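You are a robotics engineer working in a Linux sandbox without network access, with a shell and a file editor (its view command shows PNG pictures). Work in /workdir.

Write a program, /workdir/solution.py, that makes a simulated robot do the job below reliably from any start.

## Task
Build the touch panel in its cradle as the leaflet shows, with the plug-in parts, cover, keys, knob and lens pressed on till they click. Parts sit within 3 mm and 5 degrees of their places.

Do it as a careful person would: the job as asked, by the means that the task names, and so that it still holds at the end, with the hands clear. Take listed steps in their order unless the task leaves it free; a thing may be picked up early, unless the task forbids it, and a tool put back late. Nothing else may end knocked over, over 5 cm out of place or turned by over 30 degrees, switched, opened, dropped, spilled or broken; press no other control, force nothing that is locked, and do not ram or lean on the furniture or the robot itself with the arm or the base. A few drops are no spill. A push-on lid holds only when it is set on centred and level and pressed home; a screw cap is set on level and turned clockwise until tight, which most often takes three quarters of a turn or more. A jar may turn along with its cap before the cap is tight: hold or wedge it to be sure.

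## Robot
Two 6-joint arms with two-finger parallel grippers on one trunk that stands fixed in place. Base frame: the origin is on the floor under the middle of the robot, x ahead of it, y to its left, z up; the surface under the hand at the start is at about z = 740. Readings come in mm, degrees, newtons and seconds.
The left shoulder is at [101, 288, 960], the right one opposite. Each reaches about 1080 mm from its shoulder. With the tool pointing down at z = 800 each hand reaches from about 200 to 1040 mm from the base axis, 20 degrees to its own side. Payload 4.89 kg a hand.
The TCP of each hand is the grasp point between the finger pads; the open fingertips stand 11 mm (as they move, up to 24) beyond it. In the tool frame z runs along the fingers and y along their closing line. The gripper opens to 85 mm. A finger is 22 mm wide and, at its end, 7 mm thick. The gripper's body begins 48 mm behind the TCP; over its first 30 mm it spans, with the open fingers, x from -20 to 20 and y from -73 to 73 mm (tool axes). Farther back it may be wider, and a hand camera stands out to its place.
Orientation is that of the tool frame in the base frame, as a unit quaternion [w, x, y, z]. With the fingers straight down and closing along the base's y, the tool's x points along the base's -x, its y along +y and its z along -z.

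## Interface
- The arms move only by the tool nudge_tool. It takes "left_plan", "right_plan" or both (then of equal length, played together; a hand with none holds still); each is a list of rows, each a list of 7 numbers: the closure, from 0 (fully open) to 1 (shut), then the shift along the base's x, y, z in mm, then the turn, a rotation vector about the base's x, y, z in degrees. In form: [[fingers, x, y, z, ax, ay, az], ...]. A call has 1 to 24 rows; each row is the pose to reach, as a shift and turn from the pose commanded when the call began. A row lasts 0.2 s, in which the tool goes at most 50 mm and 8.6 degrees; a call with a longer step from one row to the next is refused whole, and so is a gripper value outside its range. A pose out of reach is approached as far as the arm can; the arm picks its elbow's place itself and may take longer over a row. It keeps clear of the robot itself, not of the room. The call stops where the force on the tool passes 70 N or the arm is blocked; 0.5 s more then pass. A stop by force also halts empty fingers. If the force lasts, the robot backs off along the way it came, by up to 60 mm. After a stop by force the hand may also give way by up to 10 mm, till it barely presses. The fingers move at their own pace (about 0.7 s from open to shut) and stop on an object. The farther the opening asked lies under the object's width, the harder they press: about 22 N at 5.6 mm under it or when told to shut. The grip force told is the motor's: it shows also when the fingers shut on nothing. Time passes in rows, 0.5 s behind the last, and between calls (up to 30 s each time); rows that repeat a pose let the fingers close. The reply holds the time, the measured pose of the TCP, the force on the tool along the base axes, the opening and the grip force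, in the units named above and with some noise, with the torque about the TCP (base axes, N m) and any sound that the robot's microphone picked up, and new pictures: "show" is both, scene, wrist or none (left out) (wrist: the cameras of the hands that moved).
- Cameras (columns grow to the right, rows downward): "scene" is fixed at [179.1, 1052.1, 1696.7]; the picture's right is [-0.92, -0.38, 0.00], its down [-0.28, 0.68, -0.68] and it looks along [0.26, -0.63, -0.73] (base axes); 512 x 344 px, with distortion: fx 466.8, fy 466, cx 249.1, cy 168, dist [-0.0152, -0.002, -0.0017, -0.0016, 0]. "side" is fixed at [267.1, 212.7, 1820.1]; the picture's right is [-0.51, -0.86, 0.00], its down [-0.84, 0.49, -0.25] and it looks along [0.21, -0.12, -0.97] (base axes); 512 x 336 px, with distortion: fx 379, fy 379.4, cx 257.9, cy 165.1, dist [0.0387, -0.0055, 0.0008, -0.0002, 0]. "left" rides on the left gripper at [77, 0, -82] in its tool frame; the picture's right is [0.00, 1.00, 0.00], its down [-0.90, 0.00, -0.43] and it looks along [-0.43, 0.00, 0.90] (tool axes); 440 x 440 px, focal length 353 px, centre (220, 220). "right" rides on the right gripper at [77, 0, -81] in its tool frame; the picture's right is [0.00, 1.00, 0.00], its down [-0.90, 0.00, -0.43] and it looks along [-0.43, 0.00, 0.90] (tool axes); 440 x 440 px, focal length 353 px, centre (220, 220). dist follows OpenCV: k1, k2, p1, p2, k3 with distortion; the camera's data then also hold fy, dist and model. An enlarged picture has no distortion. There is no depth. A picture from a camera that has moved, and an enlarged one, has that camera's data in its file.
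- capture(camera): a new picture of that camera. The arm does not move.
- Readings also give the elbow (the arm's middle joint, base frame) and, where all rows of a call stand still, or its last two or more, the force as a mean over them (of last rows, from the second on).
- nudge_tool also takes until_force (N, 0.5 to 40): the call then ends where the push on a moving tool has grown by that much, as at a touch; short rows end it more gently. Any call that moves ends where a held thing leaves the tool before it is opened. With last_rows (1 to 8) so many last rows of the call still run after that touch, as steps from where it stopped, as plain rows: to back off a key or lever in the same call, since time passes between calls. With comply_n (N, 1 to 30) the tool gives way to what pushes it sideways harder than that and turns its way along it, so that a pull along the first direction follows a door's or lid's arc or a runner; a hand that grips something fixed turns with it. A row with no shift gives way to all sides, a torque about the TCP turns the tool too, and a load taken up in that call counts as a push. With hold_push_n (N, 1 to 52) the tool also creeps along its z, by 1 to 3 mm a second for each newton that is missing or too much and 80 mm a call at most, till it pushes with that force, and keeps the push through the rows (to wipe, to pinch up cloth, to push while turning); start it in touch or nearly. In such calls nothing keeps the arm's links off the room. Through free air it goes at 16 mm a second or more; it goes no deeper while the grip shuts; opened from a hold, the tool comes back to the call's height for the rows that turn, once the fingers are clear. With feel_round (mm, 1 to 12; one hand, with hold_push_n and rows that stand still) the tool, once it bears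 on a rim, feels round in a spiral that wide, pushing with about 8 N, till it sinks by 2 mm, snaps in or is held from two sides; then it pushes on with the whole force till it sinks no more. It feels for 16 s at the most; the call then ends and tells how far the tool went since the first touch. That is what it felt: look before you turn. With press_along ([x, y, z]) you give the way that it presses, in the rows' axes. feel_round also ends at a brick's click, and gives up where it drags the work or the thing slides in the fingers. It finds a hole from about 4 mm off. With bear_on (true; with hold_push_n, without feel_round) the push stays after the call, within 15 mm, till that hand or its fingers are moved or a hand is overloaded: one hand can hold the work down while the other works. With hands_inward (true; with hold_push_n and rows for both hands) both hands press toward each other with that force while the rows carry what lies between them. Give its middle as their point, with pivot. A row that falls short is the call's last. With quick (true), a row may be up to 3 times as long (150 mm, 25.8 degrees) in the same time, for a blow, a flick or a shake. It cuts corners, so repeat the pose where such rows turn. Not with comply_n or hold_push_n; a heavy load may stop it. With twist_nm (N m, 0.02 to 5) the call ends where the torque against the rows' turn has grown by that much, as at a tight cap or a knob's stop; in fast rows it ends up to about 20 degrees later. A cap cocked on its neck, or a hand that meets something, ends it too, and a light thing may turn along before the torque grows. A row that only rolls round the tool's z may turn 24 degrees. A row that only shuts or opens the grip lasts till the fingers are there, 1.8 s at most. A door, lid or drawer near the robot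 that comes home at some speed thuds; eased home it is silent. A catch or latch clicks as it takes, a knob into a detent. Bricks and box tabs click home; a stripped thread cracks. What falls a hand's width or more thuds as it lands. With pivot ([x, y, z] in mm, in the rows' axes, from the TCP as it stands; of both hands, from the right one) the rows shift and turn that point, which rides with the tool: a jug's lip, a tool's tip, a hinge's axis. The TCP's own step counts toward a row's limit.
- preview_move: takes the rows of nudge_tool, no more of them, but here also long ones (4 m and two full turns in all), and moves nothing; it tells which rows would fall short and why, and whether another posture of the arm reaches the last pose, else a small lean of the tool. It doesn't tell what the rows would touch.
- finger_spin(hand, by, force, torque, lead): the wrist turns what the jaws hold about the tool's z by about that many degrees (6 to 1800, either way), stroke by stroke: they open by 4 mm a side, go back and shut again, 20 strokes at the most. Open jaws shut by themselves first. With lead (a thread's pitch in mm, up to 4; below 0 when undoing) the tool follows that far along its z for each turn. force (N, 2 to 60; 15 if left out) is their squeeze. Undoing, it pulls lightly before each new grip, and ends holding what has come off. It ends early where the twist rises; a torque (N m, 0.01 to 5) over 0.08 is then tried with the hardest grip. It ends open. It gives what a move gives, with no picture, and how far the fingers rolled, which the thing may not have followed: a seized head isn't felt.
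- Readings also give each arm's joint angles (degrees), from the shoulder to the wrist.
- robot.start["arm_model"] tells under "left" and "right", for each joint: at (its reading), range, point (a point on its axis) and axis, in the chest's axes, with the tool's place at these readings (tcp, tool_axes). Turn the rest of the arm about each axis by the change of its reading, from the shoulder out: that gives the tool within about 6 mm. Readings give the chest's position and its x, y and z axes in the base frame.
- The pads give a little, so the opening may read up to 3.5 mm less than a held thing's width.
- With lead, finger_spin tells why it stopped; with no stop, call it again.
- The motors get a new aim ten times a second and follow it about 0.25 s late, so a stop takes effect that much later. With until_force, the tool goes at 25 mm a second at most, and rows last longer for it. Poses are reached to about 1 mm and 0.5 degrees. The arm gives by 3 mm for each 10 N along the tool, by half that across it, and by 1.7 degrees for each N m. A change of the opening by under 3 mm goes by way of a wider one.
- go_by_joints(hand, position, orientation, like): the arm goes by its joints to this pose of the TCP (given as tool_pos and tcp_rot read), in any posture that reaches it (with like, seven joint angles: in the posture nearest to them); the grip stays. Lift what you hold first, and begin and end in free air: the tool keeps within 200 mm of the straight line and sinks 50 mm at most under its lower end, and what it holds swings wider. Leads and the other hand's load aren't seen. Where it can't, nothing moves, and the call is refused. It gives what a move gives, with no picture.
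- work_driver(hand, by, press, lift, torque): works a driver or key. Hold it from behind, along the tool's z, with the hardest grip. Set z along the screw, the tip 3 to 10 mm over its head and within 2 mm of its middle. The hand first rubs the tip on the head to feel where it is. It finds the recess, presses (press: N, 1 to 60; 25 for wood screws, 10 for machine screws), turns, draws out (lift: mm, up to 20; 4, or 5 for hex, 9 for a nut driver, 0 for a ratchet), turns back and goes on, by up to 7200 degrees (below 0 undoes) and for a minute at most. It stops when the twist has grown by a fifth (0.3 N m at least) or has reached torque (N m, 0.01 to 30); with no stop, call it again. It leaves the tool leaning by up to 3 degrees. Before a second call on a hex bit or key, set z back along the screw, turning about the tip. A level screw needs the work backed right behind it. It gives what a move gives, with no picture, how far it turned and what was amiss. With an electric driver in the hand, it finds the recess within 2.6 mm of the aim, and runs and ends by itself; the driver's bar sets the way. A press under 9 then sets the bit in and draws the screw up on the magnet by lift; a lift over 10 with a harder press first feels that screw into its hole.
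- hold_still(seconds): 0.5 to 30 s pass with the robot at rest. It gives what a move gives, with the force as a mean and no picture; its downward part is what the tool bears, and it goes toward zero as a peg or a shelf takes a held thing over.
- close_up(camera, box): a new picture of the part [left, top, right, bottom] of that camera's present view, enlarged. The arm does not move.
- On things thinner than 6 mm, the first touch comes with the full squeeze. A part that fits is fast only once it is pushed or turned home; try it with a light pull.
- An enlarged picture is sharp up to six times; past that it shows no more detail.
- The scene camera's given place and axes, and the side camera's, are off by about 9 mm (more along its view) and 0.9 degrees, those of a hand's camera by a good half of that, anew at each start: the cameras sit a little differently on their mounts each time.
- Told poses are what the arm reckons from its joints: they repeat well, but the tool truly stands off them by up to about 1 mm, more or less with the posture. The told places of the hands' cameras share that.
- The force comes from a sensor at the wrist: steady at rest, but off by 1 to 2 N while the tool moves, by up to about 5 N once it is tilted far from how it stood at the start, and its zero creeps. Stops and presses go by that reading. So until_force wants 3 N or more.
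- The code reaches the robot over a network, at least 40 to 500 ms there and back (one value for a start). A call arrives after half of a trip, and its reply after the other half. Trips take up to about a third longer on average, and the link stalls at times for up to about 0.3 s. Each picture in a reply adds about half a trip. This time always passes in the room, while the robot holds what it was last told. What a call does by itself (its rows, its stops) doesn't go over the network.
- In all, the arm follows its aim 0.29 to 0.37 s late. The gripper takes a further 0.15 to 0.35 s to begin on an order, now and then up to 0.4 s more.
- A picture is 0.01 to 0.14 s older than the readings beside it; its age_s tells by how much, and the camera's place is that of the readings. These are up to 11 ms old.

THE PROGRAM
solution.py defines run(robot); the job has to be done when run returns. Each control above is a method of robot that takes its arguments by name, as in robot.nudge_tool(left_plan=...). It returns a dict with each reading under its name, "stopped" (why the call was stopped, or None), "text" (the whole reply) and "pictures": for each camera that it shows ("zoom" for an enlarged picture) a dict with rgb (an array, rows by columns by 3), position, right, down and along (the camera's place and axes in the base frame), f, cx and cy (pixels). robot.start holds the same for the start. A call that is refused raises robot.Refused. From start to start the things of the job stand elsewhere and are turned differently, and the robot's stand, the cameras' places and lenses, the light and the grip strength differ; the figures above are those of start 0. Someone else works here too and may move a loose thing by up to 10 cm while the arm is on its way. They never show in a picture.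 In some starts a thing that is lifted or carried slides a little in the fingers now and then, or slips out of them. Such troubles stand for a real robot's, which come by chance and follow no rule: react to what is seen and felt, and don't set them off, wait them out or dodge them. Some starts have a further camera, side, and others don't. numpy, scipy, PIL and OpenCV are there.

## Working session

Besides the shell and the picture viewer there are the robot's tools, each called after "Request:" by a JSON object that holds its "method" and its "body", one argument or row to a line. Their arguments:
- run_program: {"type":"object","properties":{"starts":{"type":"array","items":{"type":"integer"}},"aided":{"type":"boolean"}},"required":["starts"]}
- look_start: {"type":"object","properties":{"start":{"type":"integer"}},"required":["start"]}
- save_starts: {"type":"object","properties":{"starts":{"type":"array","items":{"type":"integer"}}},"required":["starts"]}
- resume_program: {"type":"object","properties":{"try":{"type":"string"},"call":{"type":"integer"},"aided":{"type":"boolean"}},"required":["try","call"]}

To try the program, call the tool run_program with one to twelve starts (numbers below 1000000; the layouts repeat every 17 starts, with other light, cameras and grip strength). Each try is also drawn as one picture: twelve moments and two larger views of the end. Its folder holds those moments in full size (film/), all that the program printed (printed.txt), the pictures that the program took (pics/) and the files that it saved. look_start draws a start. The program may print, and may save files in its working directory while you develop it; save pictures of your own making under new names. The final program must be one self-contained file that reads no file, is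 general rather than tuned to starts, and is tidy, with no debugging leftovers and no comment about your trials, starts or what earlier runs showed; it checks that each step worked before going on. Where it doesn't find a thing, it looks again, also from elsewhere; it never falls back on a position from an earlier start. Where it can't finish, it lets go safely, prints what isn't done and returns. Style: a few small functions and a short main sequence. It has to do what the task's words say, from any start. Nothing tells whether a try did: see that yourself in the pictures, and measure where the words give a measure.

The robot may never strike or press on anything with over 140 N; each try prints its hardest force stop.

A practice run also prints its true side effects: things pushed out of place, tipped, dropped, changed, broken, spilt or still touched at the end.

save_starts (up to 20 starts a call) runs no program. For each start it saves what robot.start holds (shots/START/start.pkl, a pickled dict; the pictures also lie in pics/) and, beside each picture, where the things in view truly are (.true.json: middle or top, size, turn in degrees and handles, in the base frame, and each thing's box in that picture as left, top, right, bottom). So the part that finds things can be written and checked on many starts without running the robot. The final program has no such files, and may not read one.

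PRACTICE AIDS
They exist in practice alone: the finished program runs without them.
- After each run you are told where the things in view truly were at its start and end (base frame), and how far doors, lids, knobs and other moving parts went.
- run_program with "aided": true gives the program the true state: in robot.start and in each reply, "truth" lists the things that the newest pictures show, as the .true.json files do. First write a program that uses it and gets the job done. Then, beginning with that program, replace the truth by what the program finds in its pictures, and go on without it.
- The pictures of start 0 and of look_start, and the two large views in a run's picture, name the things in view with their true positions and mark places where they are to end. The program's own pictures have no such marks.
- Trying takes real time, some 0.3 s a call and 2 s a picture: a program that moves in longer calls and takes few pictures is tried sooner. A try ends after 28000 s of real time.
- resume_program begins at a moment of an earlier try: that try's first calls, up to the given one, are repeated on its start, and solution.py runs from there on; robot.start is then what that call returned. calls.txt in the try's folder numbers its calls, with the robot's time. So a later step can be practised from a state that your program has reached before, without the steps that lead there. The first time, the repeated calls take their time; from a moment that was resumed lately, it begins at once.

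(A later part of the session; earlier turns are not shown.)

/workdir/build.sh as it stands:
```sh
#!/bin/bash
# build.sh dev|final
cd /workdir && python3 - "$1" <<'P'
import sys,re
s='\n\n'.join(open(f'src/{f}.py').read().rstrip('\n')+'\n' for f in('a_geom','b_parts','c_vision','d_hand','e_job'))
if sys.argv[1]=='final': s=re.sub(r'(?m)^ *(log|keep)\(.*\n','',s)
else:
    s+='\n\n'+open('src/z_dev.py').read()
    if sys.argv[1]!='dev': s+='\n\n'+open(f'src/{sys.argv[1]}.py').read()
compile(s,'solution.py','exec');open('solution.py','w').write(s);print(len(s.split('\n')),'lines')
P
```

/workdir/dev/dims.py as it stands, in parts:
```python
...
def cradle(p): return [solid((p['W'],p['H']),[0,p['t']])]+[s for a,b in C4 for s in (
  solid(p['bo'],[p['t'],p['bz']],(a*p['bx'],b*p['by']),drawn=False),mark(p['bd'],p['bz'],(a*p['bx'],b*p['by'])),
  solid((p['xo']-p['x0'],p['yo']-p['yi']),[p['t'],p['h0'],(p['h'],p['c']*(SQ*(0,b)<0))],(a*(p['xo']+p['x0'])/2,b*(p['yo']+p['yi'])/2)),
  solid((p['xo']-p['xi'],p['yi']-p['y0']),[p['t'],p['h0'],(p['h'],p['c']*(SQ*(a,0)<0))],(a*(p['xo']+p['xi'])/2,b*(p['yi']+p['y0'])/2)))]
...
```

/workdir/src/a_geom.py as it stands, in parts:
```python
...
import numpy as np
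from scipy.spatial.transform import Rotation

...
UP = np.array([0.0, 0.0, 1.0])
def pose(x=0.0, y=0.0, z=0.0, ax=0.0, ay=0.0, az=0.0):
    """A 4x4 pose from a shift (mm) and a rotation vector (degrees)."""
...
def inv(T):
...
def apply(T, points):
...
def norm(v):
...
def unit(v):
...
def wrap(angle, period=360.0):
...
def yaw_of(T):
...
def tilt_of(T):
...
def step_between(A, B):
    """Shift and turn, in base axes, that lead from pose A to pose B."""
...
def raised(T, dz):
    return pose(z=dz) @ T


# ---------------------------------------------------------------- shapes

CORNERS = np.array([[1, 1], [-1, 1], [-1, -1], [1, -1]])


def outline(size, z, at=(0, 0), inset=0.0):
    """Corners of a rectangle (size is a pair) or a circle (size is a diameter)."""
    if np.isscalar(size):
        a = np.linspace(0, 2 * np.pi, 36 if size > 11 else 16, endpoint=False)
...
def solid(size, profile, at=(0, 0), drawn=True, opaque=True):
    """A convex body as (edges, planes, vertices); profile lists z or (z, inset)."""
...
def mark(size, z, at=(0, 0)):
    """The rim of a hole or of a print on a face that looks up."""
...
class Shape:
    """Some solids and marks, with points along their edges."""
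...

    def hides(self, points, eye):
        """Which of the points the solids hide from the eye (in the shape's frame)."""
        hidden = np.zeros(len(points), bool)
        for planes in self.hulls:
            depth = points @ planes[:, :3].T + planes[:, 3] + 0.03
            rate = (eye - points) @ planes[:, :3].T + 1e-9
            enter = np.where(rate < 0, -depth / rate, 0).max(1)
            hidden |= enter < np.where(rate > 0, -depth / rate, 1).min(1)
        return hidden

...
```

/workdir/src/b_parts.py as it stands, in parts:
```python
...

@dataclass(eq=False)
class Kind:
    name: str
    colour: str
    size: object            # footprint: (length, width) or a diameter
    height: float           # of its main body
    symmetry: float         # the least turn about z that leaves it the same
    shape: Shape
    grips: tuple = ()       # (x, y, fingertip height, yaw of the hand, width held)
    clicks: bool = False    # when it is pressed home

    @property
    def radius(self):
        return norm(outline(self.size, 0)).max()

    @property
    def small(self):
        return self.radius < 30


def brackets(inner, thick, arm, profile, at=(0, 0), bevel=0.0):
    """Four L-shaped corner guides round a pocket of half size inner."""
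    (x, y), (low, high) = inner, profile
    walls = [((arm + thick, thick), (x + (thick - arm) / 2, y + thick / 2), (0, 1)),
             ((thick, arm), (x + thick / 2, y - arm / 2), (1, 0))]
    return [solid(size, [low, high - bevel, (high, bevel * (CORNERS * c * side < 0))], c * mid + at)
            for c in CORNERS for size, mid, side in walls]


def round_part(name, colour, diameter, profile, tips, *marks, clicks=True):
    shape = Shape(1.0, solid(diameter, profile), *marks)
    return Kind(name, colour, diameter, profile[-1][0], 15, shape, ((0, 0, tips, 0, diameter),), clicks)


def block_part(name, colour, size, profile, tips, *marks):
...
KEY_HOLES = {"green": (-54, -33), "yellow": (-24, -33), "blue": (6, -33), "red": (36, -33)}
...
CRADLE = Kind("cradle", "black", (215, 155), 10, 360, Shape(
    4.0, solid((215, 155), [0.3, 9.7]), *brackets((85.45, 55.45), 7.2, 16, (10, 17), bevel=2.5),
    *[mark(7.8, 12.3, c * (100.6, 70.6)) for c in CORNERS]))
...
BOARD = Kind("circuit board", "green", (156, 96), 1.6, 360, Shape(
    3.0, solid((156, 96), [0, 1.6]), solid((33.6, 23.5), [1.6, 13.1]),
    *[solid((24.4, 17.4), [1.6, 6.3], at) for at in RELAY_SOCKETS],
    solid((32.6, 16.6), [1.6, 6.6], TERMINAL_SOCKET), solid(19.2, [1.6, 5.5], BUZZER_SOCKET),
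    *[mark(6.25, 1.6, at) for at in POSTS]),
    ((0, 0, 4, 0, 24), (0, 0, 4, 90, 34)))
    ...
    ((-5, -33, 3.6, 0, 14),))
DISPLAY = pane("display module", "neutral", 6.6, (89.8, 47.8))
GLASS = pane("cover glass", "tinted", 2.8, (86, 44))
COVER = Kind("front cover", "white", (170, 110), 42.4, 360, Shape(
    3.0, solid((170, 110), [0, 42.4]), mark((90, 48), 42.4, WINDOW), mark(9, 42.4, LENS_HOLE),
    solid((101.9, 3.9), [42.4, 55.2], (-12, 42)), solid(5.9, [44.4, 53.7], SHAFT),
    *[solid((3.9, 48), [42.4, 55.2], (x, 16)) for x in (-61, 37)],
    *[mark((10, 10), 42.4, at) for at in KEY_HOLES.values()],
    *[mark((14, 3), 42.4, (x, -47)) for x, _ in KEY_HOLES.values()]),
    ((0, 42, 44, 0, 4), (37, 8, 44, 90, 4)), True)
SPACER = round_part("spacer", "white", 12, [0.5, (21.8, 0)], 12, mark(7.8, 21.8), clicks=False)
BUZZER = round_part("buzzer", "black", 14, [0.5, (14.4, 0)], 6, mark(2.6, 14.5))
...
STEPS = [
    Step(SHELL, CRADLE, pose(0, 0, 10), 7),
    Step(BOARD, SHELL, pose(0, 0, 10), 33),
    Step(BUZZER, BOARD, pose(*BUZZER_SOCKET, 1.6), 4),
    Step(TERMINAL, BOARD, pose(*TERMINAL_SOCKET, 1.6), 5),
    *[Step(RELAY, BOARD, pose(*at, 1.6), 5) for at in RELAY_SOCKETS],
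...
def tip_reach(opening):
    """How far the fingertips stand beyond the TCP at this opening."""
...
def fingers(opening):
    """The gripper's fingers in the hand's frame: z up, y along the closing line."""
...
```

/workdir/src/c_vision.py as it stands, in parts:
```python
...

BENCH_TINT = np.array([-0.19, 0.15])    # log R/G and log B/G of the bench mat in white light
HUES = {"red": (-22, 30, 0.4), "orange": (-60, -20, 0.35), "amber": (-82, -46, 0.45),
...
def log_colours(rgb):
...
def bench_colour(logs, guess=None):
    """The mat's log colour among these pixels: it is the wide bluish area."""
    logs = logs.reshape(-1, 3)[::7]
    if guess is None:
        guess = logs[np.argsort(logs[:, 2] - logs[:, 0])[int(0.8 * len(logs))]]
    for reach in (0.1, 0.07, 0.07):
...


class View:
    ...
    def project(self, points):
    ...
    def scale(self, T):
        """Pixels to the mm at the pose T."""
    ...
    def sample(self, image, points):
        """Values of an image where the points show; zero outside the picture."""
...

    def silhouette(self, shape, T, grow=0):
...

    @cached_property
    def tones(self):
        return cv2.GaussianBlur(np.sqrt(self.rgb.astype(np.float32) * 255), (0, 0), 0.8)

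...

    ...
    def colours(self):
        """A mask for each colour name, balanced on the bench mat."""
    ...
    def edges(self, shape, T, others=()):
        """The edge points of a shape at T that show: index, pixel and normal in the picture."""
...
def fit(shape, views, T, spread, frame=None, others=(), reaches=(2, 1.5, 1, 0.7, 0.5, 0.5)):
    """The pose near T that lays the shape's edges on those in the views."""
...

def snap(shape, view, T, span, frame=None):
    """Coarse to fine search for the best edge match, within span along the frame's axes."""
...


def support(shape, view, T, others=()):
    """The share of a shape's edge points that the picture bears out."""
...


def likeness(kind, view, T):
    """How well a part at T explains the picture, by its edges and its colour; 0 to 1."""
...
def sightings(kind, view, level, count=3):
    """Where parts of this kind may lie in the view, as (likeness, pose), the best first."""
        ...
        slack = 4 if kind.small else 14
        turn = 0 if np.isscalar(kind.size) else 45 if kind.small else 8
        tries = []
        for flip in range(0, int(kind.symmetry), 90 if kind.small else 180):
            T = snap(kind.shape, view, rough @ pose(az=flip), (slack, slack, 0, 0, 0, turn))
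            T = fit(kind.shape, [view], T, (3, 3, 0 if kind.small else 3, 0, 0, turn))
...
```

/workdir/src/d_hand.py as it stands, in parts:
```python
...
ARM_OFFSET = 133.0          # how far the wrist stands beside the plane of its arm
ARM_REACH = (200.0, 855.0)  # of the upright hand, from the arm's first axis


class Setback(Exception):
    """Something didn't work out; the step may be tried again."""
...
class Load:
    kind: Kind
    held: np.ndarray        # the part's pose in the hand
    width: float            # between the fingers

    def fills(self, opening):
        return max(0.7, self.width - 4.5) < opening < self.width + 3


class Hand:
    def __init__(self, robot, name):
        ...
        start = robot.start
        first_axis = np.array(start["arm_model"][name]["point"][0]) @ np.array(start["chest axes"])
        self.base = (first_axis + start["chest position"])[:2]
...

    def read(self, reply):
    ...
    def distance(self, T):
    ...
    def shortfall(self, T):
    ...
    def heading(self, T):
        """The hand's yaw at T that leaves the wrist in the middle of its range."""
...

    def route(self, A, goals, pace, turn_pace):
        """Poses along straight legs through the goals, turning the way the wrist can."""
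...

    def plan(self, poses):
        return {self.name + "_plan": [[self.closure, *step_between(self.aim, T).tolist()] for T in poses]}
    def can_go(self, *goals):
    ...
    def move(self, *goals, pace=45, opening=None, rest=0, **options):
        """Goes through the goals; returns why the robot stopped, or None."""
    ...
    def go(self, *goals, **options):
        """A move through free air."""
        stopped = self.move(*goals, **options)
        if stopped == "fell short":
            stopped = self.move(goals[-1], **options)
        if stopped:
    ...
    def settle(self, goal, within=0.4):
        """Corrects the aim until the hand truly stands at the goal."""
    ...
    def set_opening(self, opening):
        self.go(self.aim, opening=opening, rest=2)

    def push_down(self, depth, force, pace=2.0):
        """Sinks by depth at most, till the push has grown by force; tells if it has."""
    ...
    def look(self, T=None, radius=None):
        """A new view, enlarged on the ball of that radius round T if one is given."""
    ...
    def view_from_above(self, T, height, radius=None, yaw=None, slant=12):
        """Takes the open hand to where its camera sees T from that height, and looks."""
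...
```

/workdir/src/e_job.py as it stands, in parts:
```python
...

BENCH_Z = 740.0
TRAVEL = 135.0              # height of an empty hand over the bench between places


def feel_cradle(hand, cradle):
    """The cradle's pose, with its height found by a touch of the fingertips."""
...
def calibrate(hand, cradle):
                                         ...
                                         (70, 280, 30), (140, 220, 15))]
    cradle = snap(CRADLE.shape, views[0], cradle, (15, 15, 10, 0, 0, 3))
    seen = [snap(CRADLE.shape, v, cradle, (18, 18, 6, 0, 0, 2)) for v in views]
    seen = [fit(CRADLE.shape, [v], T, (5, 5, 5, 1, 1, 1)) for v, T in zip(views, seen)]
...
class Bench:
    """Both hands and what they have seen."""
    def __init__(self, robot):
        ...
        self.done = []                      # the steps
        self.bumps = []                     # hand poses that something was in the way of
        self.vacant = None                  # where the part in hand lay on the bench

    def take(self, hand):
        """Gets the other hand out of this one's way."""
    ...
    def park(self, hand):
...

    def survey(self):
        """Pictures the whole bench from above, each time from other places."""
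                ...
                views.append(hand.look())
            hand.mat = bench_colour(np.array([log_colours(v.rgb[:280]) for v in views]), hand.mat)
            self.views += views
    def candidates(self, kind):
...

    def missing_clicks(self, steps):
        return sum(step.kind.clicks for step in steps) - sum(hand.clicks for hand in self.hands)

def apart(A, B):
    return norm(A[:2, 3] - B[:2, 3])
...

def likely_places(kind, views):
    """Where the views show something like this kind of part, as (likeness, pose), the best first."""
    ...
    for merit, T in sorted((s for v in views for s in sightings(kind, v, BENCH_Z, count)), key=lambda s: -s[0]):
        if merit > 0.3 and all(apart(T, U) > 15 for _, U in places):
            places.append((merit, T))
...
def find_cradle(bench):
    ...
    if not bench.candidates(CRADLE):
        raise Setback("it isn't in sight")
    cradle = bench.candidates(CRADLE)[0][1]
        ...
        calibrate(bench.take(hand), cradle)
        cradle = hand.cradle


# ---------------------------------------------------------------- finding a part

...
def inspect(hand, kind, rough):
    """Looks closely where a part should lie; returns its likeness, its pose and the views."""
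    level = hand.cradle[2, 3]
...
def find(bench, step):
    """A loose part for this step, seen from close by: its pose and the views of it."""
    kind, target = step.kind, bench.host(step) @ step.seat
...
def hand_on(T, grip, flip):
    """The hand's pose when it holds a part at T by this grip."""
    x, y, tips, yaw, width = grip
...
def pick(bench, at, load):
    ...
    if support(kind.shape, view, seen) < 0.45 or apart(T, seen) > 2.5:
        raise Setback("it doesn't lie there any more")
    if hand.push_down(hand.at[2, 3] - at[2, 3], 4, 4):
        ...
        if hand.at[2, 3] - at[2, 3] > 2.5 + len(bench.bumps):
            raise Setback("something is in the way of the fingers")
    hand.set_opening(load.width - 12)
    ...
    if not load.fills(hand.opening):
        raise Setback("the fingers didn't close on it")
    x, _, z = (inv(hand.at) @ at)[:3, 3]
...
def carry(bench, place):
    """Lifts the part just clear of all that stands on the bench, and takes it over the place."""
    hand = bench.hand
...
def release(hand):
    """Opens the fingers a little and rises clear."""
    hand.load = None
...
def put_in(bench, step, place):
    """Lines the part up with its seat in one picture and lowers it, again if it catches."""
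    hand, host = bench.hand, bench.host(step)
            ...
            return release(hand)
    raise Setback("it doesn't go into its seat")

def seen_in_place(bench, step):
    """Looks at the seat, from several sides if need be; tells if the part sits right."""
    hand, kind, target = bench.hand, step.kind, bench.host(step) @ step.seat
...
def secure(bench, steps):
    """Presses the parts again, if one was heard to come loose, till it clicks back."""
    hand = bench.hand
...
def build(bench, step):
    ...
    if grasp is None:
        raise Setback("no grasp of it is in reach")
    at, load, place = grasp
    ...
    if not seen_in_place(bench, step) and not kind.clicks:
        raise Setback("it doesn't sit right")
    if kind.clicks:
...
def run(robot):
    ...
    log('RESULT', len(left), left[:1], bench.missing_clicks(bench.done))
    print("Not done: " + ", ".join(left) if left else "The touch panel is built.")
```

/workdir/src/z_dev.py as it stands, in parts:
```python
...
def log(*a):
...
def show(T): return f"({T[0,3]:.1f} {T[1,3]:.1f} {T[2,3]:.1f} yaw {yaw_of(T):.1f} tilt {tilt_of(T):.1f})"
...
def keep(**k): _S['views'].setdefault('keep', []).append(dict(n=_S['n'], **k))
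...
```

```bash
cd /workdir && cp -r src src_010 && python3 - <<'E'
import pickle,numpy as np
np.set_printoptions(suppress=True)
m=pickle.load(open('shots/0/start.pkl','rb'))['arm_model']['left']
print(np.round(m['point']),np.round(m['tcp']))
def sub(f,a,b,n=1):
    s=open(f).read(); assert s.count(a)>=1,(f,a); open(f,'w').write(s.replace(a,b))
A,B,C,D='src/a_geom.py','src/b_parts.py','src/c_vision.py','src/d_hand.py'
sub(A,'''    return pose(z=dz) @ T
''','''    return pose(z=dz) @ T


def levelled(T, z=None):
    """T without its tilt, and at the height z if one is given."""
    return pose(*T[:2, 3], T[2, 3] if z is None else z, az=yaw_of(T))


def apart(A, B):
    return norm(A[:2, 3] - B[:2, 3])
''')
sub(A,'from scipy.spatial','from scipy.ndimage import gaussian_filter\nfrom scipy.spatial')
sub(A,'''    def hides(self''','''    def heights(self, T):
        return apply(T, np.concatenate(self.vertices))[:, 2]

    def hides(self''')
sub(B,'''    clicks: bool = False    # when it is pressed home
''','''    clicks: bool = False    # when it is pressed home
    tumbles: tuple = ()     # turns about x and y in which it may lie after a fall
''')
sub(B,'''        return self.radius < 30
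''','''        return self.radius < 30

    @property
    def angular(self):
        return not np.isscalar(self.size)

    def middle(self, T):
        return T @ pose(z=self.height / 2)

    def resting(self, T, level):
        return raised(T, level - min(T[2, 3], self.shape.heights(T).min()))

    def patch(self, margin):
        """A grid of points over the footprint and a margin round it."""
        x, y = np.broadcast_to(self.size, 2) / 2 + margin
        return np.mgrid[-x:x:25j, -y:y:25j, 0:1].reshape(3, -1).T
''')
s=open(B).read()
i,j=s.index('def round_part'),s.index('POSTS =')
s=s[:i]+'''ASLANT, ON_SIDE, ON_FRONT, ON_HEAD = (0, 52), (0, 90), (90, 0), (0, 180)


def round_part(name, colour, diameter, profile, tips, tumbles, *details, clicks=True):
    return Kind(name, colour, diameter, profile[-1][0], 15, Shape(1.0, solid(diameter, profile), *details),
                ((0, 0, tips, 0, diameter),), clicks, tumbles)


def block_part(name, colour, size, profile, tips, tumbles, *details):
    square = size[0] == size[1]
    grips = ((0, 0, tips, 0, size[1]), (0, 0, tips, 90, size[0]))
    return Kind(name, colour, size, profile[-1][0], 90 if square else 180,
                Shape(1.0, solid(size, profile), *details), grips[:1] if square else grips, True, tumbles)


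def pane(name, colour, thick, window, tips):
    shape = Shape(3.0, solid((96, 54), [0, thick]), mark(window, thick))
    return Kind(name, colour, (96, 54), thick, 180, shape,
                tuple((x, 0, tips, 0, 54) for x in (0, 12, -12, 22, -22)))


'''+s[j:]
s=s.replace('(89.8, 47.8))','(89.8, 47.8), 0.3)').replace('(86, 44))','(86, 44), -1.5)')
i,j=s.index('SPACER = '),s.index('\n\n@dataclass(eq=False)\nclass Step')
s=s[:i]+'''SPACER = round_part("spacer", "white", 12, [0.5, (21.8, 0)], 12, (ON_SIDE,), mark(7.8, 21.8), clicks=False)
BUZZER = round_part("buzzer", "black", 14, [0.5, (14.4, 0)], 6, (ON_SIDE, ON_HEAD), mark(2.6, 14.5))
KNOB = round_part("knob", "black", 24.4, [1, 14.7, (16.4, 1.1)], 4, (ON_SIDE, ON_HEAD))
LENS = round_part("lens", "amber", 15, [4.9, 14, (17, 1.5)], 6.5, (ASLANT, ON_SIDE, ON_HEAD),
                  solid(7.6, [0, 4.9]))
RELAY = block_part("relay", "orange", (20, 13), [0.8, (16, 0)], 7, (ON_SIDE, ON_FRONT, ON_HEAD))
TERMINAL = block_part("terminal block", "green", (28, 12), [0.6, (17, 0)], 7, (ON_SIDE, ON_FRONT, ON_HEAD),
                      *[mark(3.8, 17.2, (x, 0)) for x in range(-10, 11, 5)])
KEYS = {colour: block_part(colour + " key cap", colour, (16, 16), [5, 15, (16, 1)], 7,
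                           (ASLANT, ON_SIDE, ON_HEAD), solid((8.2, 8.2), [0, 5])) for colour in KEY_HOLES}
'''+s[j:]
open(B,'w').write(s)

sub(C,'''    logs = logs.reshape(-1, 3)[::7]
    if guess is None:
        guess = logs[np.argsort(logs[:, 2] - logs[:, 0])[int(0.8 * len(logs))]]''','''    logs = logs.reshape(-1, 3)[::7]
    if guess is None:
        guess = logs[np.argsort(2 * logs[:, 2] - logs[:, 1] - logs[:, 0])[int(0.7 * len(logs))]]''')
sub(C,'''    @cached_property
    def tones''','''    def colours_ahead(self):
        """The log colours of the pixels that show the bench right before the robot."""
        patch = Shape(100, solid((330, 800), [-1, 0], (595, 50)))
        shown = self.silhouette(patch, pose(z=BENCH_Z)) & ~self.silhouette(self.fingers, self.hand_at, 6)
        return log_colours(self.rgb)[shown]

    @cached_property
    def tones''')
sub(C,'BENCH_TINT = ','BENCH_Z = 740.0\nBENCH_TINT = ')
s=open(C).read()
i,j=s.index('def snap('),s.index('def support(')
s=s[:i]+'''def edge_merits(shape, view, T, frame, steps, slack):
    """How well the shape's edges meet the picture's, within slack, after each step in the frame."""
    index, _, normals = view.edges(shape, T)
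    if len(index) < 12:
        return 0
    few = slice(None, None, 1 + len(index) // 250)
    points = apply(inv(frame) @ T, shape.points[index[few]])
    channel = np.round(np.arctan2(normals[few, 1], normals[few, 0]) * 8 / np.pi).astype(int) % 8
    turns = Rotation.from_rotvec(steps[:, 3:], degrees=True).as_matrix()
    moved = points @ turns.transpose(0, 2, 1) + steps[:, None, :3]
    uv = view.project(apply(frame, moved)).round().astype(int).clip(0, view.size - 1)
    slack *= view.scale(T)
    kernel = np.ones((2 * int(slack * 0.7) + 1,) * 2, np.uint8)
    maps = np.array([cv2.GaussianBlur(cv2.dilate(m, kernel), (0, 0), 0.4 + slack / 3) for m in view.contrast])
    return maps[channel, uv[..., 1], uv[..., 0]].mean(1)


def snap(shape, views, T, span, frame=None):
    """Coarse to fine search for the best edge match, within span along the frame's axes."""
    frame, span = T if frame is None else frame, np.array(span, float)
    count = {1: 15, 2: 15, 3: 11, 4: 7}.get(np.count_nonzero(span), 5)
    for _ in range(3):
        steps = np.array(list(product(*[np.linspace(-s, s, count if s else 1) for s in span])))
        merit = sum(edge_merits(shape, v, T, frame, steps, span[:3].max() / (count - 1)) for v in views)
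        best = frame @ pose(*steps[np.argmax(merit - 0.002 * norm(steps / (span + 1e-9)))])
        T, frame, span = best @ inv(frame) @ T, best, span * 2.4 / (count - 1)
    return T


'''+s[j:]
s=s.replace('snap(kind.shape, view, rough','snap(kind.shape, [view], rough').replace('turn = 0 if np.isscalar(kind.size) else 45 if kind.small else 8','turn = kind.angular * (45 if kind.small else 8)')
s+='''

def colour_centre(kind, views, rough, reach, taken):
    """Over a rough place, the middle of a lump that all views show in the part's colour."""
    grid = rough[:3, 3] + np.moveaxis(np.mgrid[-reach:reach:2, -reach:reach:2, -20:100:2], 0, -1)
    inside = np.min([v.sample(v.colours[kind.colour], grid) for v in views], 0)
    for T in taken:
        inside *= norm(grid - kind.middle(T)[:3, 3]) > kind.radius + 8
    lump = gaussian_filter(inside, 2.5) - gaussian_filter(inside, 7)
    return pose(*grid.reshape(-1, 3)[lump.argmax()])


def best_pose(kind, views, guesses, span):
    """Fits each guess to views from several sides; returns the best as (likeness, pose)."""
    tries = []
    for T in guesses:
        T = snap(kind.shape, views, T, span, pose(*kind.middle(T)[:3, 3]))
        T = fit(kind.shape, views, T, (4, 4, 4, 4, 4, 4 * kind.angular), kind.middle(T),
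                reaches=(2, 1.5, 1, 1) if kind.small else (3, 2, 2, 1.5, 1, 1))
        singly = [(v, fit(kind.shape, [v], T, (0.5, 0.5, 0, 0, 0, 0), pose(), reaches=(1, 0.7, 0.5))) for v in views]
        merit = np.mean([likeness(kind, v, U) for v, U in singly])
        detail = np.mean([len(v.edges(kind.shape, U)[0]) for v, U in singly])
        tries.append((merit * detail ** 0.3, merit, T))
    log('poses', kind.name, [(round(a, 2), round(b, 2), round(tilt_of(T))) for a, b, T in sorted(tries, key=lambda s: -s[0])[:6]])
    return max(tries, key=lambda s: s[0])[1:]
'''
open(C,'w').write(s)

sub(D,'ARM_REACH = (200.0, 855.0)  # of the upright hand, from the arm\'s first axis\n','ARM_REACH = (285.0, 855.0)  # of the upright hand, from the arm\'s first axis\nWRIST_LINKS = (260, 100)    # from the fingertips back to the wrist, and across to the forearm\n')
sub(D,'''    held: np.ndarray        # the part's pose in the hand
    width: float            # between the fingers
''','''    held: np.ndarray        # the part's pose in the hand
    width: float            # between the fingers

    def __post_init__(self):
        self.as_gripped = self.held
''')
s=open(D).read()
i,j=s.index('    def route('),s.index('    def plan(')
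s=s[:i]+'''    def twist(self, T):
        return wrap(yaw_of(T) - self.heading(T))

    def may_lean(self, T):
        """Tells if camera, gripper and wrist stay off the bench with the fingertips on it like this."""
        outward = np.sin(np.arctan2((pose(az=-self.heading(T)) @ T)[0, 2], T[2, 2]))
        return T[2, 0] < 0.62 and abs(T[2, 1]) < 0.33 and np.dot(WRIST_LINKS, (T[2, 2], outward)) > 130 \\
            and T[2, 2] > 0.52

    def route(self, A, goals, pace, turn_pace):
        """Poses along straight legs through the goals, turning the way the wrist can."""
        def numbers(T):
            yaw = self.heading(T) + self.twist(T)
            return np.r_[T[:3, 3], step_between(pose(), pose(az=-yaw) @ T)[3:], yaw]

        poses = []
        for a, b in zip(map(numbers, (A, *goals)), map(numbers, goals)):
            count = int(max(norm((b - a)[:3]) / pace, norm((b - a)[3:]) / turn_pace)) + 1
            poses += [pose(*q[:3], az=q[6]) @ pose(0, 0, 0, *q[3:6]) for q in np.linspace(a, b, count + 1)[1:]]
        return poses

'''+s[j:]
s=s.replace('''        if stopped == "fell short":
''','''        if stopped and ("fell short" in stopped or "left the tool" in stopped):
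''')
s=s.replace('''        self.go(self.aim, opening=opening, rest=2)
''','''        if "left the tool" in (self.move(self.aim, opening=opening, rest=2) or ""):
            self.move(self.aim, rest=2)
''')
open(D,'w').write(s)
E
cat > /tmp/e_mid.py <<'E'
# ---------------------------------------------------------------- finding a part

def study(bench, kind, rough, reach=20):
    """Looks from three sides at a part that may lie aslant; returns its likeness, its pose and the views."""
    hand, level = bench.hand, bench.level
    height, radius, slant = (210, reach + 30, 30) if kind.small else (270, kind.radius + 45, 20)
    views = [hand.view_from_above(raised(rough, 8), height, radius, hand.heading(rough) + turn, slant)
             for turn in (-120, 0, 120)]
    keep(what='study', kind=kind.name, rough=rough, reach=reach)
    if not kind.small:
        guesses = [raised(rough, 5) @ pose(ax=ax, ay=ay) for ax, ay in product((-10, 0, 10), (-7, 0, 7))]
        return *best_pose(kind, views, guesses, (8, 8, 10, 0, 0, 4)), views
    taken = [bench.target(step) for step in bench.done if step.kind is kind]
    centre = colour_centre(kind, views, levelled(rough, level), reach, taken)
    guesses = [centre @ pose(az=yaw) @ pose(ax=ax, ay=ay) @ pose(z=-kind.height / 2)
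               for ax, ay in ((0, 0), *kind.tumbles)
               for yaw in np.arange(0, 360 if (ax + ay) % 180 else kind.symmetry, 45)]
    merit, T = best_pose(kind, views, guesses, (4, 4, 5, 0, 0, 25))
    T = levelled(kind.middle(T)) @ pose(z=-kind.height / 2) if tilt_of(T) < 8 else T
    on_bench = kind.resting(T, level)
    return merit, on_bench if T[2, 3] < on_bench[2, 3] + 2 else T, views


def inspect(bench, kind, rough):
    """Looks closely where a part should lie; returns its likeness, its pose and the views."""
    if bench.in_cradle(rough):
        return study(bench, kind, rough, 60)
    height, radius, slant = (220, 70, 12) if kind.small else (270, kind.radius + 45, 18)
    view = bench.hand.view_from_above(kind.middle(levelled(rough, bench.level)), height, radius, slant=slant)
    found = [s for s in sightings(kind, view, bench.level) if not bench.in_cradle(s[1])]
    log('inspect', kind.name, [(round(m, 2), T[:2, 3].round(1).tolist()) for m, T in found])
    merit, T = max(found, key=lambda s: s[0] - apart(s[1], rough) / 400, default=(0, None))
    if merit > 0.15 and (merit < 0.8 or kind in (DISPLAY, GLASS, *bench.fallen)):
        merit, T, views = study(bench, kind, T)
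        log('study', kind.name, round(merit, 2), show(T))
        return merit, T, [view, *views]
    return merit, T, [view]


def find(bench, step):
    """A loose part for this step, seen from close by: its pose and the views of it."""
    kind, target = step.kind, bench.target(step)
    for least in (0.65, 0.58, 0.52):
        leads, tried = bench.candidates(kind), []
        leads.sort(key=lambda s: 0.15 * all(h.shortfall(s[1]) + h.shortfall(target) for h in bench.hands) - s[0])
        while leads and len(tried) < 8:
            promise, rough = leads.pop(0)
            if bench.in_cradle(rough) and promise < SURE or any(apart(rough, U) < 15 for U in tried):
                continue
            tried.append(rough)
            hand = bench.take(min(bench.hands, key=lambda h: (
                h.shortfall(rough) + 60 * (h is bench.unable), max(h.distance(rough), h.distance(target)))))
            merit, T, views = inspect(bench, kind, rough)
            if merit > least:
                bench.expect(kind, T)
                return T, views
            if promise > 0.65:
                near = likely_places(kind, [hand.view_from_above(levelled(rough, BENCH_Z), 380, slant=22)])
                leads += [(min(m + 0.3 - apart(U, rough) / 800, 0.65) + m / 1e3 - 1e-3, U) for m, U in near]
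                leads.sort(key=lambda s: -s[0])
        bench.survey()
    raise Missing("it isn't in sight")


# ---------------------------------------------------------------- choosing a grasp

@dataclass
class Grasp:
    cost: float
    at: np.ndarray          # the hand's pose on the part
    load: Load
    place: np.ndarray       # where it takes the part


def hand_on(T, grip, flip=0):
    """The hand's pose when it holds a part at T by this grip."""
    x, y, tips, yaw, width = grip
    return T @ pose(x, y, tips + tip_reach(width), az=yaw + flip)


def tip_level(H, opening):
    return apply(H, outline((22, opening + 14), -tip_reach(opening)))[:, 2].min()


def kept_above(H, opening, level):
    return raised(H, max(0, level - tip_level(H, opening)))


def at_travel(T):
    return raised(T, BENCH_Z + TRAVEL - T[2, 3])


class Room:
    """The free room round a part: the points through which some view shows the bench or the part."""

    def __init__(self, bench, kind, T, views):
        self.cradle = bench.hand.cradle
        self.masks = [(v, np.float32(v.colours["bench"] | v.silhouette(kind.shape, T, 2)))
                      for v in views + bench.views]

    def taken(self, points):
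        in_build = (np.abs(apply(inv(self.cradle), points)) < (95, 65, 85)).all(-1)
        return np.maximum(1 - np.max([v.sample(mask, points) for v, mask in self.masks], 0), 0.9 * in_build)

    def crowding(self, H, opening):
        """How much of the fingers, the camera and the wrist would stand in taken room."""
        rows = (((-11, -5, 0, 5, 11), 2, 0, 1), ((-11, -5, 0, 5, 11), 7, 0, 1), ((-8, 0, 8), 13, 6, 1),
                ((-15, 15), 4, 0, 0.3), ((-13, -5, 5, 13), 18, 6, 0.2), ((-17, 0, 17), 31, 38, 0.3),
                ((-100,), 10, 75, 0.7), ((-80, -100), 0, 100, 0.5), ((-38, 38), 10, 100, 0.5),
                ((-45, 45), 20, 165, 0.7), ((-55, 55), 30, 230, 1), ((-55, 55), 30, 300, 1))
        probes = np.array([(x, side * (opening / 2 + y), z - tip_reach(opening), weight)
                           for side in (-1, 1) for xs, y, z, weight in rows for x in xs])
        points = apply(H, probes[:, :3])
        return (self.taken(points) * probes[:, 3] * (points[:, 2] < BENCH_Z + 150)).sum()


def holds(hand, kind, T):
    """The ways to take a part: a rank, the grip, the part's pose as its like, and the hand's on that."""
    fallen = tilt_of(T) > 20
    for turn, (rank, grip), flip, lean in product(
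            np.arange(0, 360, kind.symmetry), enumerate(kind.grips), (0,) if kind.small else (0, 180),
            range(-175, 180, 10) if fallen else (0, 12, -12)):
        part = T @ pose(az=turn)
        pivot = pose(z=-tip_reach(grip[4]) - grip[2] + kind.height / 2 if fallen else 3 - tip_reach(grip[4]))
        H = hand_on(pose(), grip, flip) @ pivot @ pose(ay=lean) @ pose(z=tip_reach(grip[4]) - (10 if fallen else 3))
        if hand.may_lean(part @ H):
            yield 0.2 * rank + (4 * abs((part @ H)[2, 1]) if fallen else abs(lean) / 5), grip, part, H


def grasps(bench, kind, T, room, places):
    """Each way to take a part to each of the places, with the fingertips clear at both ends."""
    hand, fallen = bench.hand, tilt_of(T) > 20
    for rank, (_, _, tips, _, width), part, H in holds(hand, kind, T):
        ground = kind.shape.heights(T).min() if kind.small else bench.level
        for place in (P for P in places if hand.may_lean(P @ H)):
            there = kept_above(place @ H, width, bench.level + 1.5 if fallen else place[2, 3] + tips)
            at = kept_above(part @ inv(place) @ there, width + 10, ground + 0.6)
            twists = np.abs([hand.twist(at), hand.twist(there)])
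            if twists.max() > 168 or hand.shortfall(there) > 25:
                continue
            cost = rank + ((twists / 150) ** 2).sum() + abs(wrap(yaw_of(at) - yaw_of(there))) / 400
            cost += room.crowding(at, width + 10) + 2 * (1 - at[2, 2]) ** 2 + 2 * (1 - there[2, 2]) ** 2
            cost += sum(2 + (apart(at, M) < 5) for M in bench.misses
                        if apart(at, M) < 35 and abs(wrap(yaw_of(at) - yaw_of(M), 180)) < 20)
            if not bench.in_cradle(place):
                cost += room.crowding(there, width + 10)
                cost += 40 * room.taken(apply(levelled(kind.middle(place), bench.level), kind.patch(6))).mean()
            yield Grasp(cost, at, Load(kind, inv(at) @ part, width), place)


def choose_grasp(bench, kind, T, views, places):
    """The freest grasp that the arm can take to one of the places, or None."""
    options = sorted(grasps(bench, kind, T, Room(bench, kind, T, views), places), key=lambda g: g.cost)
    for _ in range(min(len(options), 30)):
        grasp = options.pop(0)
        at, there = grasp.at, grasp.place @ inv(grasp.load.held)
        if bench.hand.can_go(at_travel(at), at, at_travel(at), at_travel(there), there):
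            log('grasp', bench.hand.name, round(grasp.cost, 2), show(at), show(there), grasp.load.width)
            return grasp
        options.sort(key=lambda g: norm(step_between(g.at, at)) < 10)
        options.sort(key=lambda g: (_ % 4 == 3) and g.at[:3, 2] @ at[:3, 2] > 0.995)
    return None


def free_spots(bench, kind, near):
    """Some bare spots of the bench round a place, and the view of them."""
    view = bench.hand.view_from_above(near, 380, slant=22)
    rings = np.concatenate([outline(2 * r, 0) for r in np.geomspace(6, kind.radius + 70, 14)])
    spots = [pose(x, y) @ near for x, y in product(range(-150, 151, 10), repeat=2)]
    merit = view.sample(view.colours["bench"], np.array([apply(P, rings) for P in spots])).mean(1)
    merit -= [apart(P, near) / 3000 + bench.hand.shortfall(P) / 100 for P in spots]
    chosen = []
    for index in np.argsort(-merit):
        if len(chosen) < 4 and all(apart(spots[index], P) > 45 for P in chosen):
            chosen.append(spots[index])
    return chosen, view


def grasp_to_bench(bench, kind, T, views):
    """A grasp that sets a fallen part more upright, or else takes it to where both hands reach."""
    between = pose(bench.hand.cradle[0, 3] - 100, 0, bench.level)
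    as_it_lies = [pose(*-T[:3, 3]) @ T if tilt_of(T) > 20 else pose()]
    plans = [(between, as_it_lies)]
    if tilt_of(T) > 20:
        righted = [pose(ax=90) @ pose(az=a) for a in (0, 90, 180, 270)] if tilt_of(T) > 110 else [pose()]
        plans.insert(0, (pose(*T[:2, 3], bench.level), righted))
    found = []
    for near, attitudes in plans:
        spots, view = free_spots(bench, kind, near)
        places = [kind.resting(spot @ pose(az=yaw) @ A @ pose(z=-kind.height / 2), bench.level)
                  for spot, yaw, A in product(spots, range(0, 360, 30), attitudes)]
        found += filter(None, [choose_grasp(bench, kind, T, views + [view], places)])
        if found and found[-1].cost < 5:
            return found[-1]
    return found[0] if found else None


# ---------------------------------------------------------------- picking up and carrying

def drag_clear(bench, kind, T):
    """Draws a part by its top onto a bare patch of the bench, where it lies flat and free."""
    hand, flat = bench.hand, levelled(kind.middle(T), bench.level)
    view = hand.view_from_above(flat, 380, slant=22)
    bare = np.maximum(view.colours["bench"], 0.85 * view.silhouette(kind.shape, T, 2))

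    def merit(shift):
        way = [view.sample(bare > 0, apply(flat, kind.patch(4)) + k * shift).mean() for k in (0.25, 0.5, 0.75)]
        end = view.sample(bare, apply(flat, kind.patch(24)) + shift).mean()
        return sum(way) / 2 + end + T[:3, 2] @ unit(shift) / 4 - norm(shift) / 3000

    spread = 0 if kind.small else 25
    top = levelled(flat, kind.shape.heights(T).max() + tip_reach(spread) + 8)
    top = min((top @ pose(az=a) for a in (90, -90)), key=lambda H: abs(hand.twist(H)))
    shifts = sorted(np.concatenate([outline(2 * d, 0) for d in (40, 60, 80, 100)]), key=merit, reverse=True)
    shift = next((s for s in shifts[:25] if hand.can_go(at_travel(top), top, pose(*s - 15 * UP) @ top)), None)
    if shift is None:
        raise Setback("it can't be drawn clear")
    log('DRAG', kind.name, shift.round(), round(merit(shift), 2))
    hand.go(at_travel(top), raised(top, 20), opening=spread, rest=2)
    if hand.push_down(18, 4, 4) or hand.push_down(30, 4, 1.5):
        hand.move(pose(*shift) @ hand.aim, pace=4, hold_push_n=4)
        bench.forget(kind, T)
        bench.expect(kind, pose(*shift) @ flat)
    hand.go(raised(hand.aim, 20), at_travel(hand.aim), pace=20)


def pick(bench, grasp):
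    """Grips the part, if it still lies there, and looks how it sits in the fingers."""
    hand, at, load = bench.hand, grasp.at, grasp.load
    kind, T, hover = load.kind, at @ load.held, raised(at, 45)
    hand.go(at_travel(at), hover, opening=load.width + 10, rest=2)
    hand.settle(hover, 0.8)
    view = hand.look(kind.middle(T), kind.radius + 14)
    seen = fit(kind.shape, [view], T, (1, 1, 0.2, 0, 0, kind.angular), levelled(T))
    log('hover', step_between(T, seen).round(2), round(support(kind.shape, view, seen), 2), round(likeness(kind, view, seen), 2))
    if support(kind.shape, view, seen) < 0.4 or apart(T, seen) > 2.5:
        raise Setback("it doesn't lie there any more")
    bench.misses.append(at)
    to_bench = tip_level(at, load.width + 10) < bench.level + 1.6
    if hand.push_down(hand.at[2, 3] - at[2, 3] + 3.5 * to_bench, 4, 4):
        log('touch', step_between(hand.at, at).round(1))
        hand.go(raised(hand.aim, 1.0))
        if hand.at[2, 3] - at[2, 3] > 3.5:
            raise Setback("something is in the way of the fingers")
    hand.set_opening(load.width - 12)
    log('gripped', hand.opening, load.width, step_between(hand.at, at).round(2))
    if not load.fills(hand.opening):
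        bench.fallen.add(kind)
        raise Setback("the fingers didn't close on it")
    bench.misses.pop()
    bench.forget(kind, T)
    x, _, z = (inv(hand.at) @ at)[:3, 3]
    view = hand.look(kind.middle(T), 30 if kind.small else 200)
    bench.vacant = fit(kind.shape, [view], hand.at @ pose(x, 0, z) @ load.held, (1, 1, 0, 0, 0, kind.angular / 2),
                       levelled(hand.at), reaches=CLOSE_FIT)
    hand.load = Load(kind, inv(hand.at) @ bench.vacant, hand.opening)
    log('ref', step_between(pose(x, 0, z) @ load.held, hand.load.held).round(2), round(support(kind.shape, view, bench.vacant), 2))


def see_held(hand):
    """Looks whether the part has slid down or swung in the fingers; returns the view."""
    kind, gripped = hand.load.kind, hand.at @ hand.load.as_gripped
    view = hand.look(kind.middle(gripped), 30 if kind.small else 200)
    pinch = levelled(hand.at @ pose(z=5 - tip_reach(hand.opening)))
    spread = (0, 0.3, 2, 0, 0, 0) if kind.small else (0.5, 0.5, 3, 1, 5, 0.5)
    slid = snap(kind.shape, [view], raised(gripped, -3), (0, 0, 5, 0, 2 * spread[4], 0), pinch)
    stayed, slid = (fit(kind.shape, [view], T, spread, pinch, reaches=CLOSE_FIT) for T in (gripped, slid))
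    log('held', [((step_between(hand.load.as_gripped, inv(hand.at) @ T)).round(1).tolist(), round(support(kind.shape, view, T), 2)) for T in (stayed, slid)])
    keep(what='held', kind=kind.name, held=hand.load.as_gripped)
    moved = support(kind.shape, view, slid) > support(kind.shape, view, stayed) + 0.06
    hand.load.held = inv(hand.at) @ (slid if moved else stayed)
    return view


def carry(bench, place):
    """Lifts the part just clear of all that stands on the bench, and takes it over the place."""
    hand, kind = bench.hand, bench.hand.load.kind
    clear = bench.level + (85 if COVER in bench.built else 70 if kind.small else 78)
    T = hand.at @ hand.load.held
    lift = kind.resting(T, clear)[2, 3] - T[2, 3]
    hand.go(raised(hand.aim, min(lift, 12)), pace=6)
    hand.go(raised(hand.aim, max(lift - 12, 0)), pace=20)
    see_held(hand)
    hand.go(kind.resting(place, clear) @ inv(hand.load.held), pace=22, rest=1)
    see_held(hand)


def release(hand):
    """Opens the fingers a little and rises clear."""
    hand.load = None
    hand.set_opening(hand.opening + 7)
    hand.go(raised(hand.aim, 20), pace=8)
    hand.go(raised(hand.aim, max(0, BENCH_Z + TRAVEL - hand.aim[2, 3])))


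def set_down(bench, place):
    hand, kind = bench.hand, bench.hand.load.kind
    carry(bench, place)
    goal = place @ inv(hand.load.held)
    if not hand.push_down(hand.at[2, 3] - goal[2, 3] - 6, 5, 5):
        hand.push_down(12, 4, 1)
    bench.expect(kind, place)
    release(hand)


# ---------------------------------------------------------------- putting in

def press_home(hand, step, goal):
    """Lowers the part onto its seat; tells if it clicked or, if it has no catch, went all the way."""
    clicks = hand.clicks
    if step.entry > 12:
        hand.push_down(step.entry, 5, 2.5)
    for force in (5, 8, 12, 18) if step.kind.clicks else (5, 8):
        touched = hand.push_down(hand.at[2, 3] - goal[2, 3] + 4 + force / 2, force, 1.0)
        gap = hand.at[2, 3] - goal[2, 3]
        log('down', force, step_between(goal, hand.at).round(2), hand.clicks - clicks)
        if hand.clicks > clicks if step.kind.clicks else touched and gap < max(4, step.entry / 5):
            return True
        if force >= 8 and gap > 3.5:
            break
    return False


def put_in(bench, step, place):
    """Lines the part up with its seat in one picture and lowers it, again if it catches."""
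    hand, host = bench.hand, bench.host(step)
    carry(bench, place)
    for nudge in ((0, 0), (0, 0), (1.2, 0), (-1.2, 0), (0, 1.2), (0, -1.2)):
        hand.go(raised(place @ inv(hand.load.held), step.entry + 9), pace=12, rest=2)
        view = see_held(hand)
        others = [(step.kind.shape, hand.at @ hand.load.held)]
        seen = fit(step.host.shape, [view], host, (0.7, 0.7, 0.1, 0, 0, 0.1), place, others, CLOSE_FIT)
        log('host', step_between(place, seen @ inv(host) @ place).round(2), round(support(step.host.shape, view, seen, others), 2), len(view.edges(step.host.shape, seen, others)[0]))
        goal = seen @ inv(host) @ place @ inv(hand.load.held) @ pose(*nudge)
        hand.settle(raised(goal, step.entry + 6))
        log('settled', step_between(goal, hand.at).round(2))
        if press_home(hand, step, goal):
            return release(hand)
    raise Setback("it doesn't go into its seat")


def seen_in_place(bench, step):
    """Looks at the seat, from several sides if need be; tells if the part sits right."""
    hand, kind, target = bench.hand, step.kind, bench.target(step)
    turn = 2 * kind.angular
    for side in (0, 70, -140):
        view = hand.view_from_above(kind.middle(target), 200 if kind.small else 260, kind.radius + 12,
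                                    yaw_of(hand.aim) + side, 20)
        T = fit(kind.shape, [view], target, (2, 2, 2, 1, 1, turn))
        off = step_between(target, T)
        log('CHECK', kind.name, off.round(2), round(support(kind.shape, view, T), 2), round(likeness(kind, view, T), 2))
        keep(what='check', kind=kind.name, target=target)
        if support(kind.shape, view, T) > 0.5 and norm(off[:2]) < 2 and abs(off[2]) < 3 and norm(off[3:]) < 2.5:
            bench.built[kind] = inv(hand.cradle) @ fit(kind.shape, [view], target, (2, 2, 0, 0, 0, turn))
            return True
    return False


def secure(bench, steps):
    """Presses the parts again, if one was heard to come loose, till it clicks back."""
    hand = bench.hand
    closed = steps[-1].host is COVER or steps[-1].kind is COVER
    exposed = [s for s in steps if s.kind.clicks and (s.host is not BOARD) == closed]
    for lift, step in product((0, 4), sorted(exposed[::-1], key=lambda s: s.kind is not COVER)):
        if bench.missing_clicks(steps) <= 0:
            return
        log('SECURE', step.kind.name, lift)
        grip = step.kind.grips[0]
        at = min((hand_on(bench.target(step), grip, flip) for flip in (0, 180)), key=lambda H: abs(hand.twist(H)))
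        hand.go(at_travel(at), raised(at, 16), opening=grip[4] + 8, rest=2)
        hand.settle(raised(at, 16))
        hand.push_down(14, 4, 3)
        hand.set_opening(grip[4] - 12)
        hand.go(raised(hand.aim, lift), pace=1)
        press_home(hand, step, raised(at, 2))
        release(hand)


# ---------------------------------------------------------------- the job

def hemmed_in(bench, kind, T, grasp):
    """Tells if a part has to be drawn clear before the fingers can get a hold of it."""
    if bench.in_cradle(T):
        return False
    if kind in (DISPLAY, GLASS):
        return grasp.cost > 3.5 or tilt_of(T) > (3 if kind is GLASS else 15)
    return kind.small and grasp.cost > 5 and len(bench.misses) % 3 == 2


def build(bench, step):
    """Finds a part and puts it in, or else makes it easier to take; tells if it is in."""
    kind = step.kind
    T, views = find(bench, step)
    spins = range(0, 360, max(int(kind.symmetry), 180 if step.host is COVER else 90))
    seats = [bench.target(step) @ pose(az=a) for a in spins if tilt_of(T) <= 20]
    direct = choose_grasp(bench, kind, T, views, seats)
    grasp = direct or grasp_to_bench(bench, kind, T, views)
    if grasp is None:
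        bench.unable = bench.hand
        raise Setback("no grasp of it is in reach")
    if hemmed_in(bench, kind, T, grasp):
        drag_clear(bench, kind, T)
        return False
    pick(bench, grasp)
    if not direct:
        set_down(bench, grasp.place)
        return False
    put_in(bench, step, grasp.place)
    if not seen_in_place(bench, step) and not kind.clicks:
        bench.expect(kind, grasp.place)
        raise Setback("it doesn't sit right")
    return True


def let_go(bench):
    """Puts back what the hand still holds, or notes where it fell, and leaves the hand open and clear."""
    hand = bench.hand
    try:
        if hand.load:
            hand.go(hand.aim, rest=3)
            set_down(bench, bench.vacant)
    except Setback:
        if hand.load:
            log('LOST', hand.load.kind.name, show(hand.at @ hand.load.held), hand.opening)
            bench.fallen.add(hand.load.kind)
            bench.expect(hand.load.kind, levelled(hand.at @ hand.load.held, bench.level + 35))
    release(hand)


def persist(bench, action, *arguments):
    """Repeats an action till it tells that it is done; tells if it was in the end."""
    for _ in range(10):
        try:
            if action(bench, *arguments):
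                return True
        except Missing:
            break
        except (Setback, bench.hand.robot.Refused) as setback:
            log('SETBACK', setback)
            let_go(bench)
    return False


def run(robot):
    bench = Bench(robot)
    if persist(bench, find_cradle):
        for step in STEPS:
            log('=====', step.kind.name)
            bench.misses, bench.unable = [], None
            if not persist(bench, build, step):
                break
            bench.done.append(step)
            if step.kind.clicks:
                secure(bench, bench.done)
    for hand in bench.hands:
        bench.park(hand)
    left = [step.kind.name for step in STEPS if step not in bench.done]
    log('RESULT', len(left), left[:1], bench.missing_clicks(bench.done))
    print("Not done: " + ", ".join(left) if left else "The touch panel is built.")
E
python3 - <<'E'
s=open('/workdir/src/e_job.py').read()
s=s[:s.index('# ---------------------------------------------------------------- finding a part')]+open('/tmp/e_mid.py').read()
def sub(a,b):
    global s; assert a in s,a; s=s.replace(a,b)
sub('BENCH_Z = 740.0\n','')
sub('over the bench between places\n','over the bench between places\nCLOSE_FIT = (1.5, 1, 1, 0.7, 0.5, 0.3, 0.3)     # how far edges are sought in close views, round by round\nSURE = 2                    # the promise of a place where a part was last seen or left\n')
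sub('snap(CRADLE.shape, views[0], cradle','snap(CRADLE.shape, views[:1], cradle')
sub('snap(CRADLE.shape, v, cradle','snap(CRADLE.shape, [v], cradle')
sub('''        self.bumps = []                     # hand poses that something was in the way of
''','''        self.misses = []                    # hand poses in which this step's part wasn't caught
        self.unable = None                  # the hand that found no grasp of it
        self.fallen = set()                 # kinds of which a part may have fallen over
''')
sub('''    def survey(self):''','''    def target(self, step):
        return self.host(step) @ step.seat

    @property
    def level(self):
        return self.hand.cradle[2, 3]

    def in_cradle(self, T):
        return (np.abs((inv(self.hand.cradle) @ T)[:2, 3]) < np.array(CRADLE.size) / 2 - 3).all()

    def survey(self):''')
sub('np.array([log_colours(v.rgb[:280]) for v in views]), hand.mat','np.concatenate([v.colours_ahead() for v in views]), hand.mat')
sub('''    def missing_clicks''','''    def expect(self, kind, T):
        self.candidates(kind).insert(0, (SURE, T))

    def forget(self, kind, T):
        self.leads[kind] = [s for s in self.candidates(kind) if apart(s[1], T) > 15]

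    def missing_clicks''')
i,j=s.index('def apart('),s.index('def likely_places')
s=s[:i]+s[j:]
sub('if merit > 0.3 and all','if merit > 0.2 and all')
sub('''        cradle = hand.cradle

''','''        cradle = hand.cradle
    return True

''')
open('/workdir/src/e_job.py','w').write(s)
E
./build.sh dev
```

```text
[[ 60. 420.   0.]
 [101. 288.   0.]
 [101. 288.   0.]
 [147. 440. 416.]
 [518. 556. 366.]
 [556. 434. 366.]
 [651. 464. 266.]] [651. 464. 124.]
1422 lines
```

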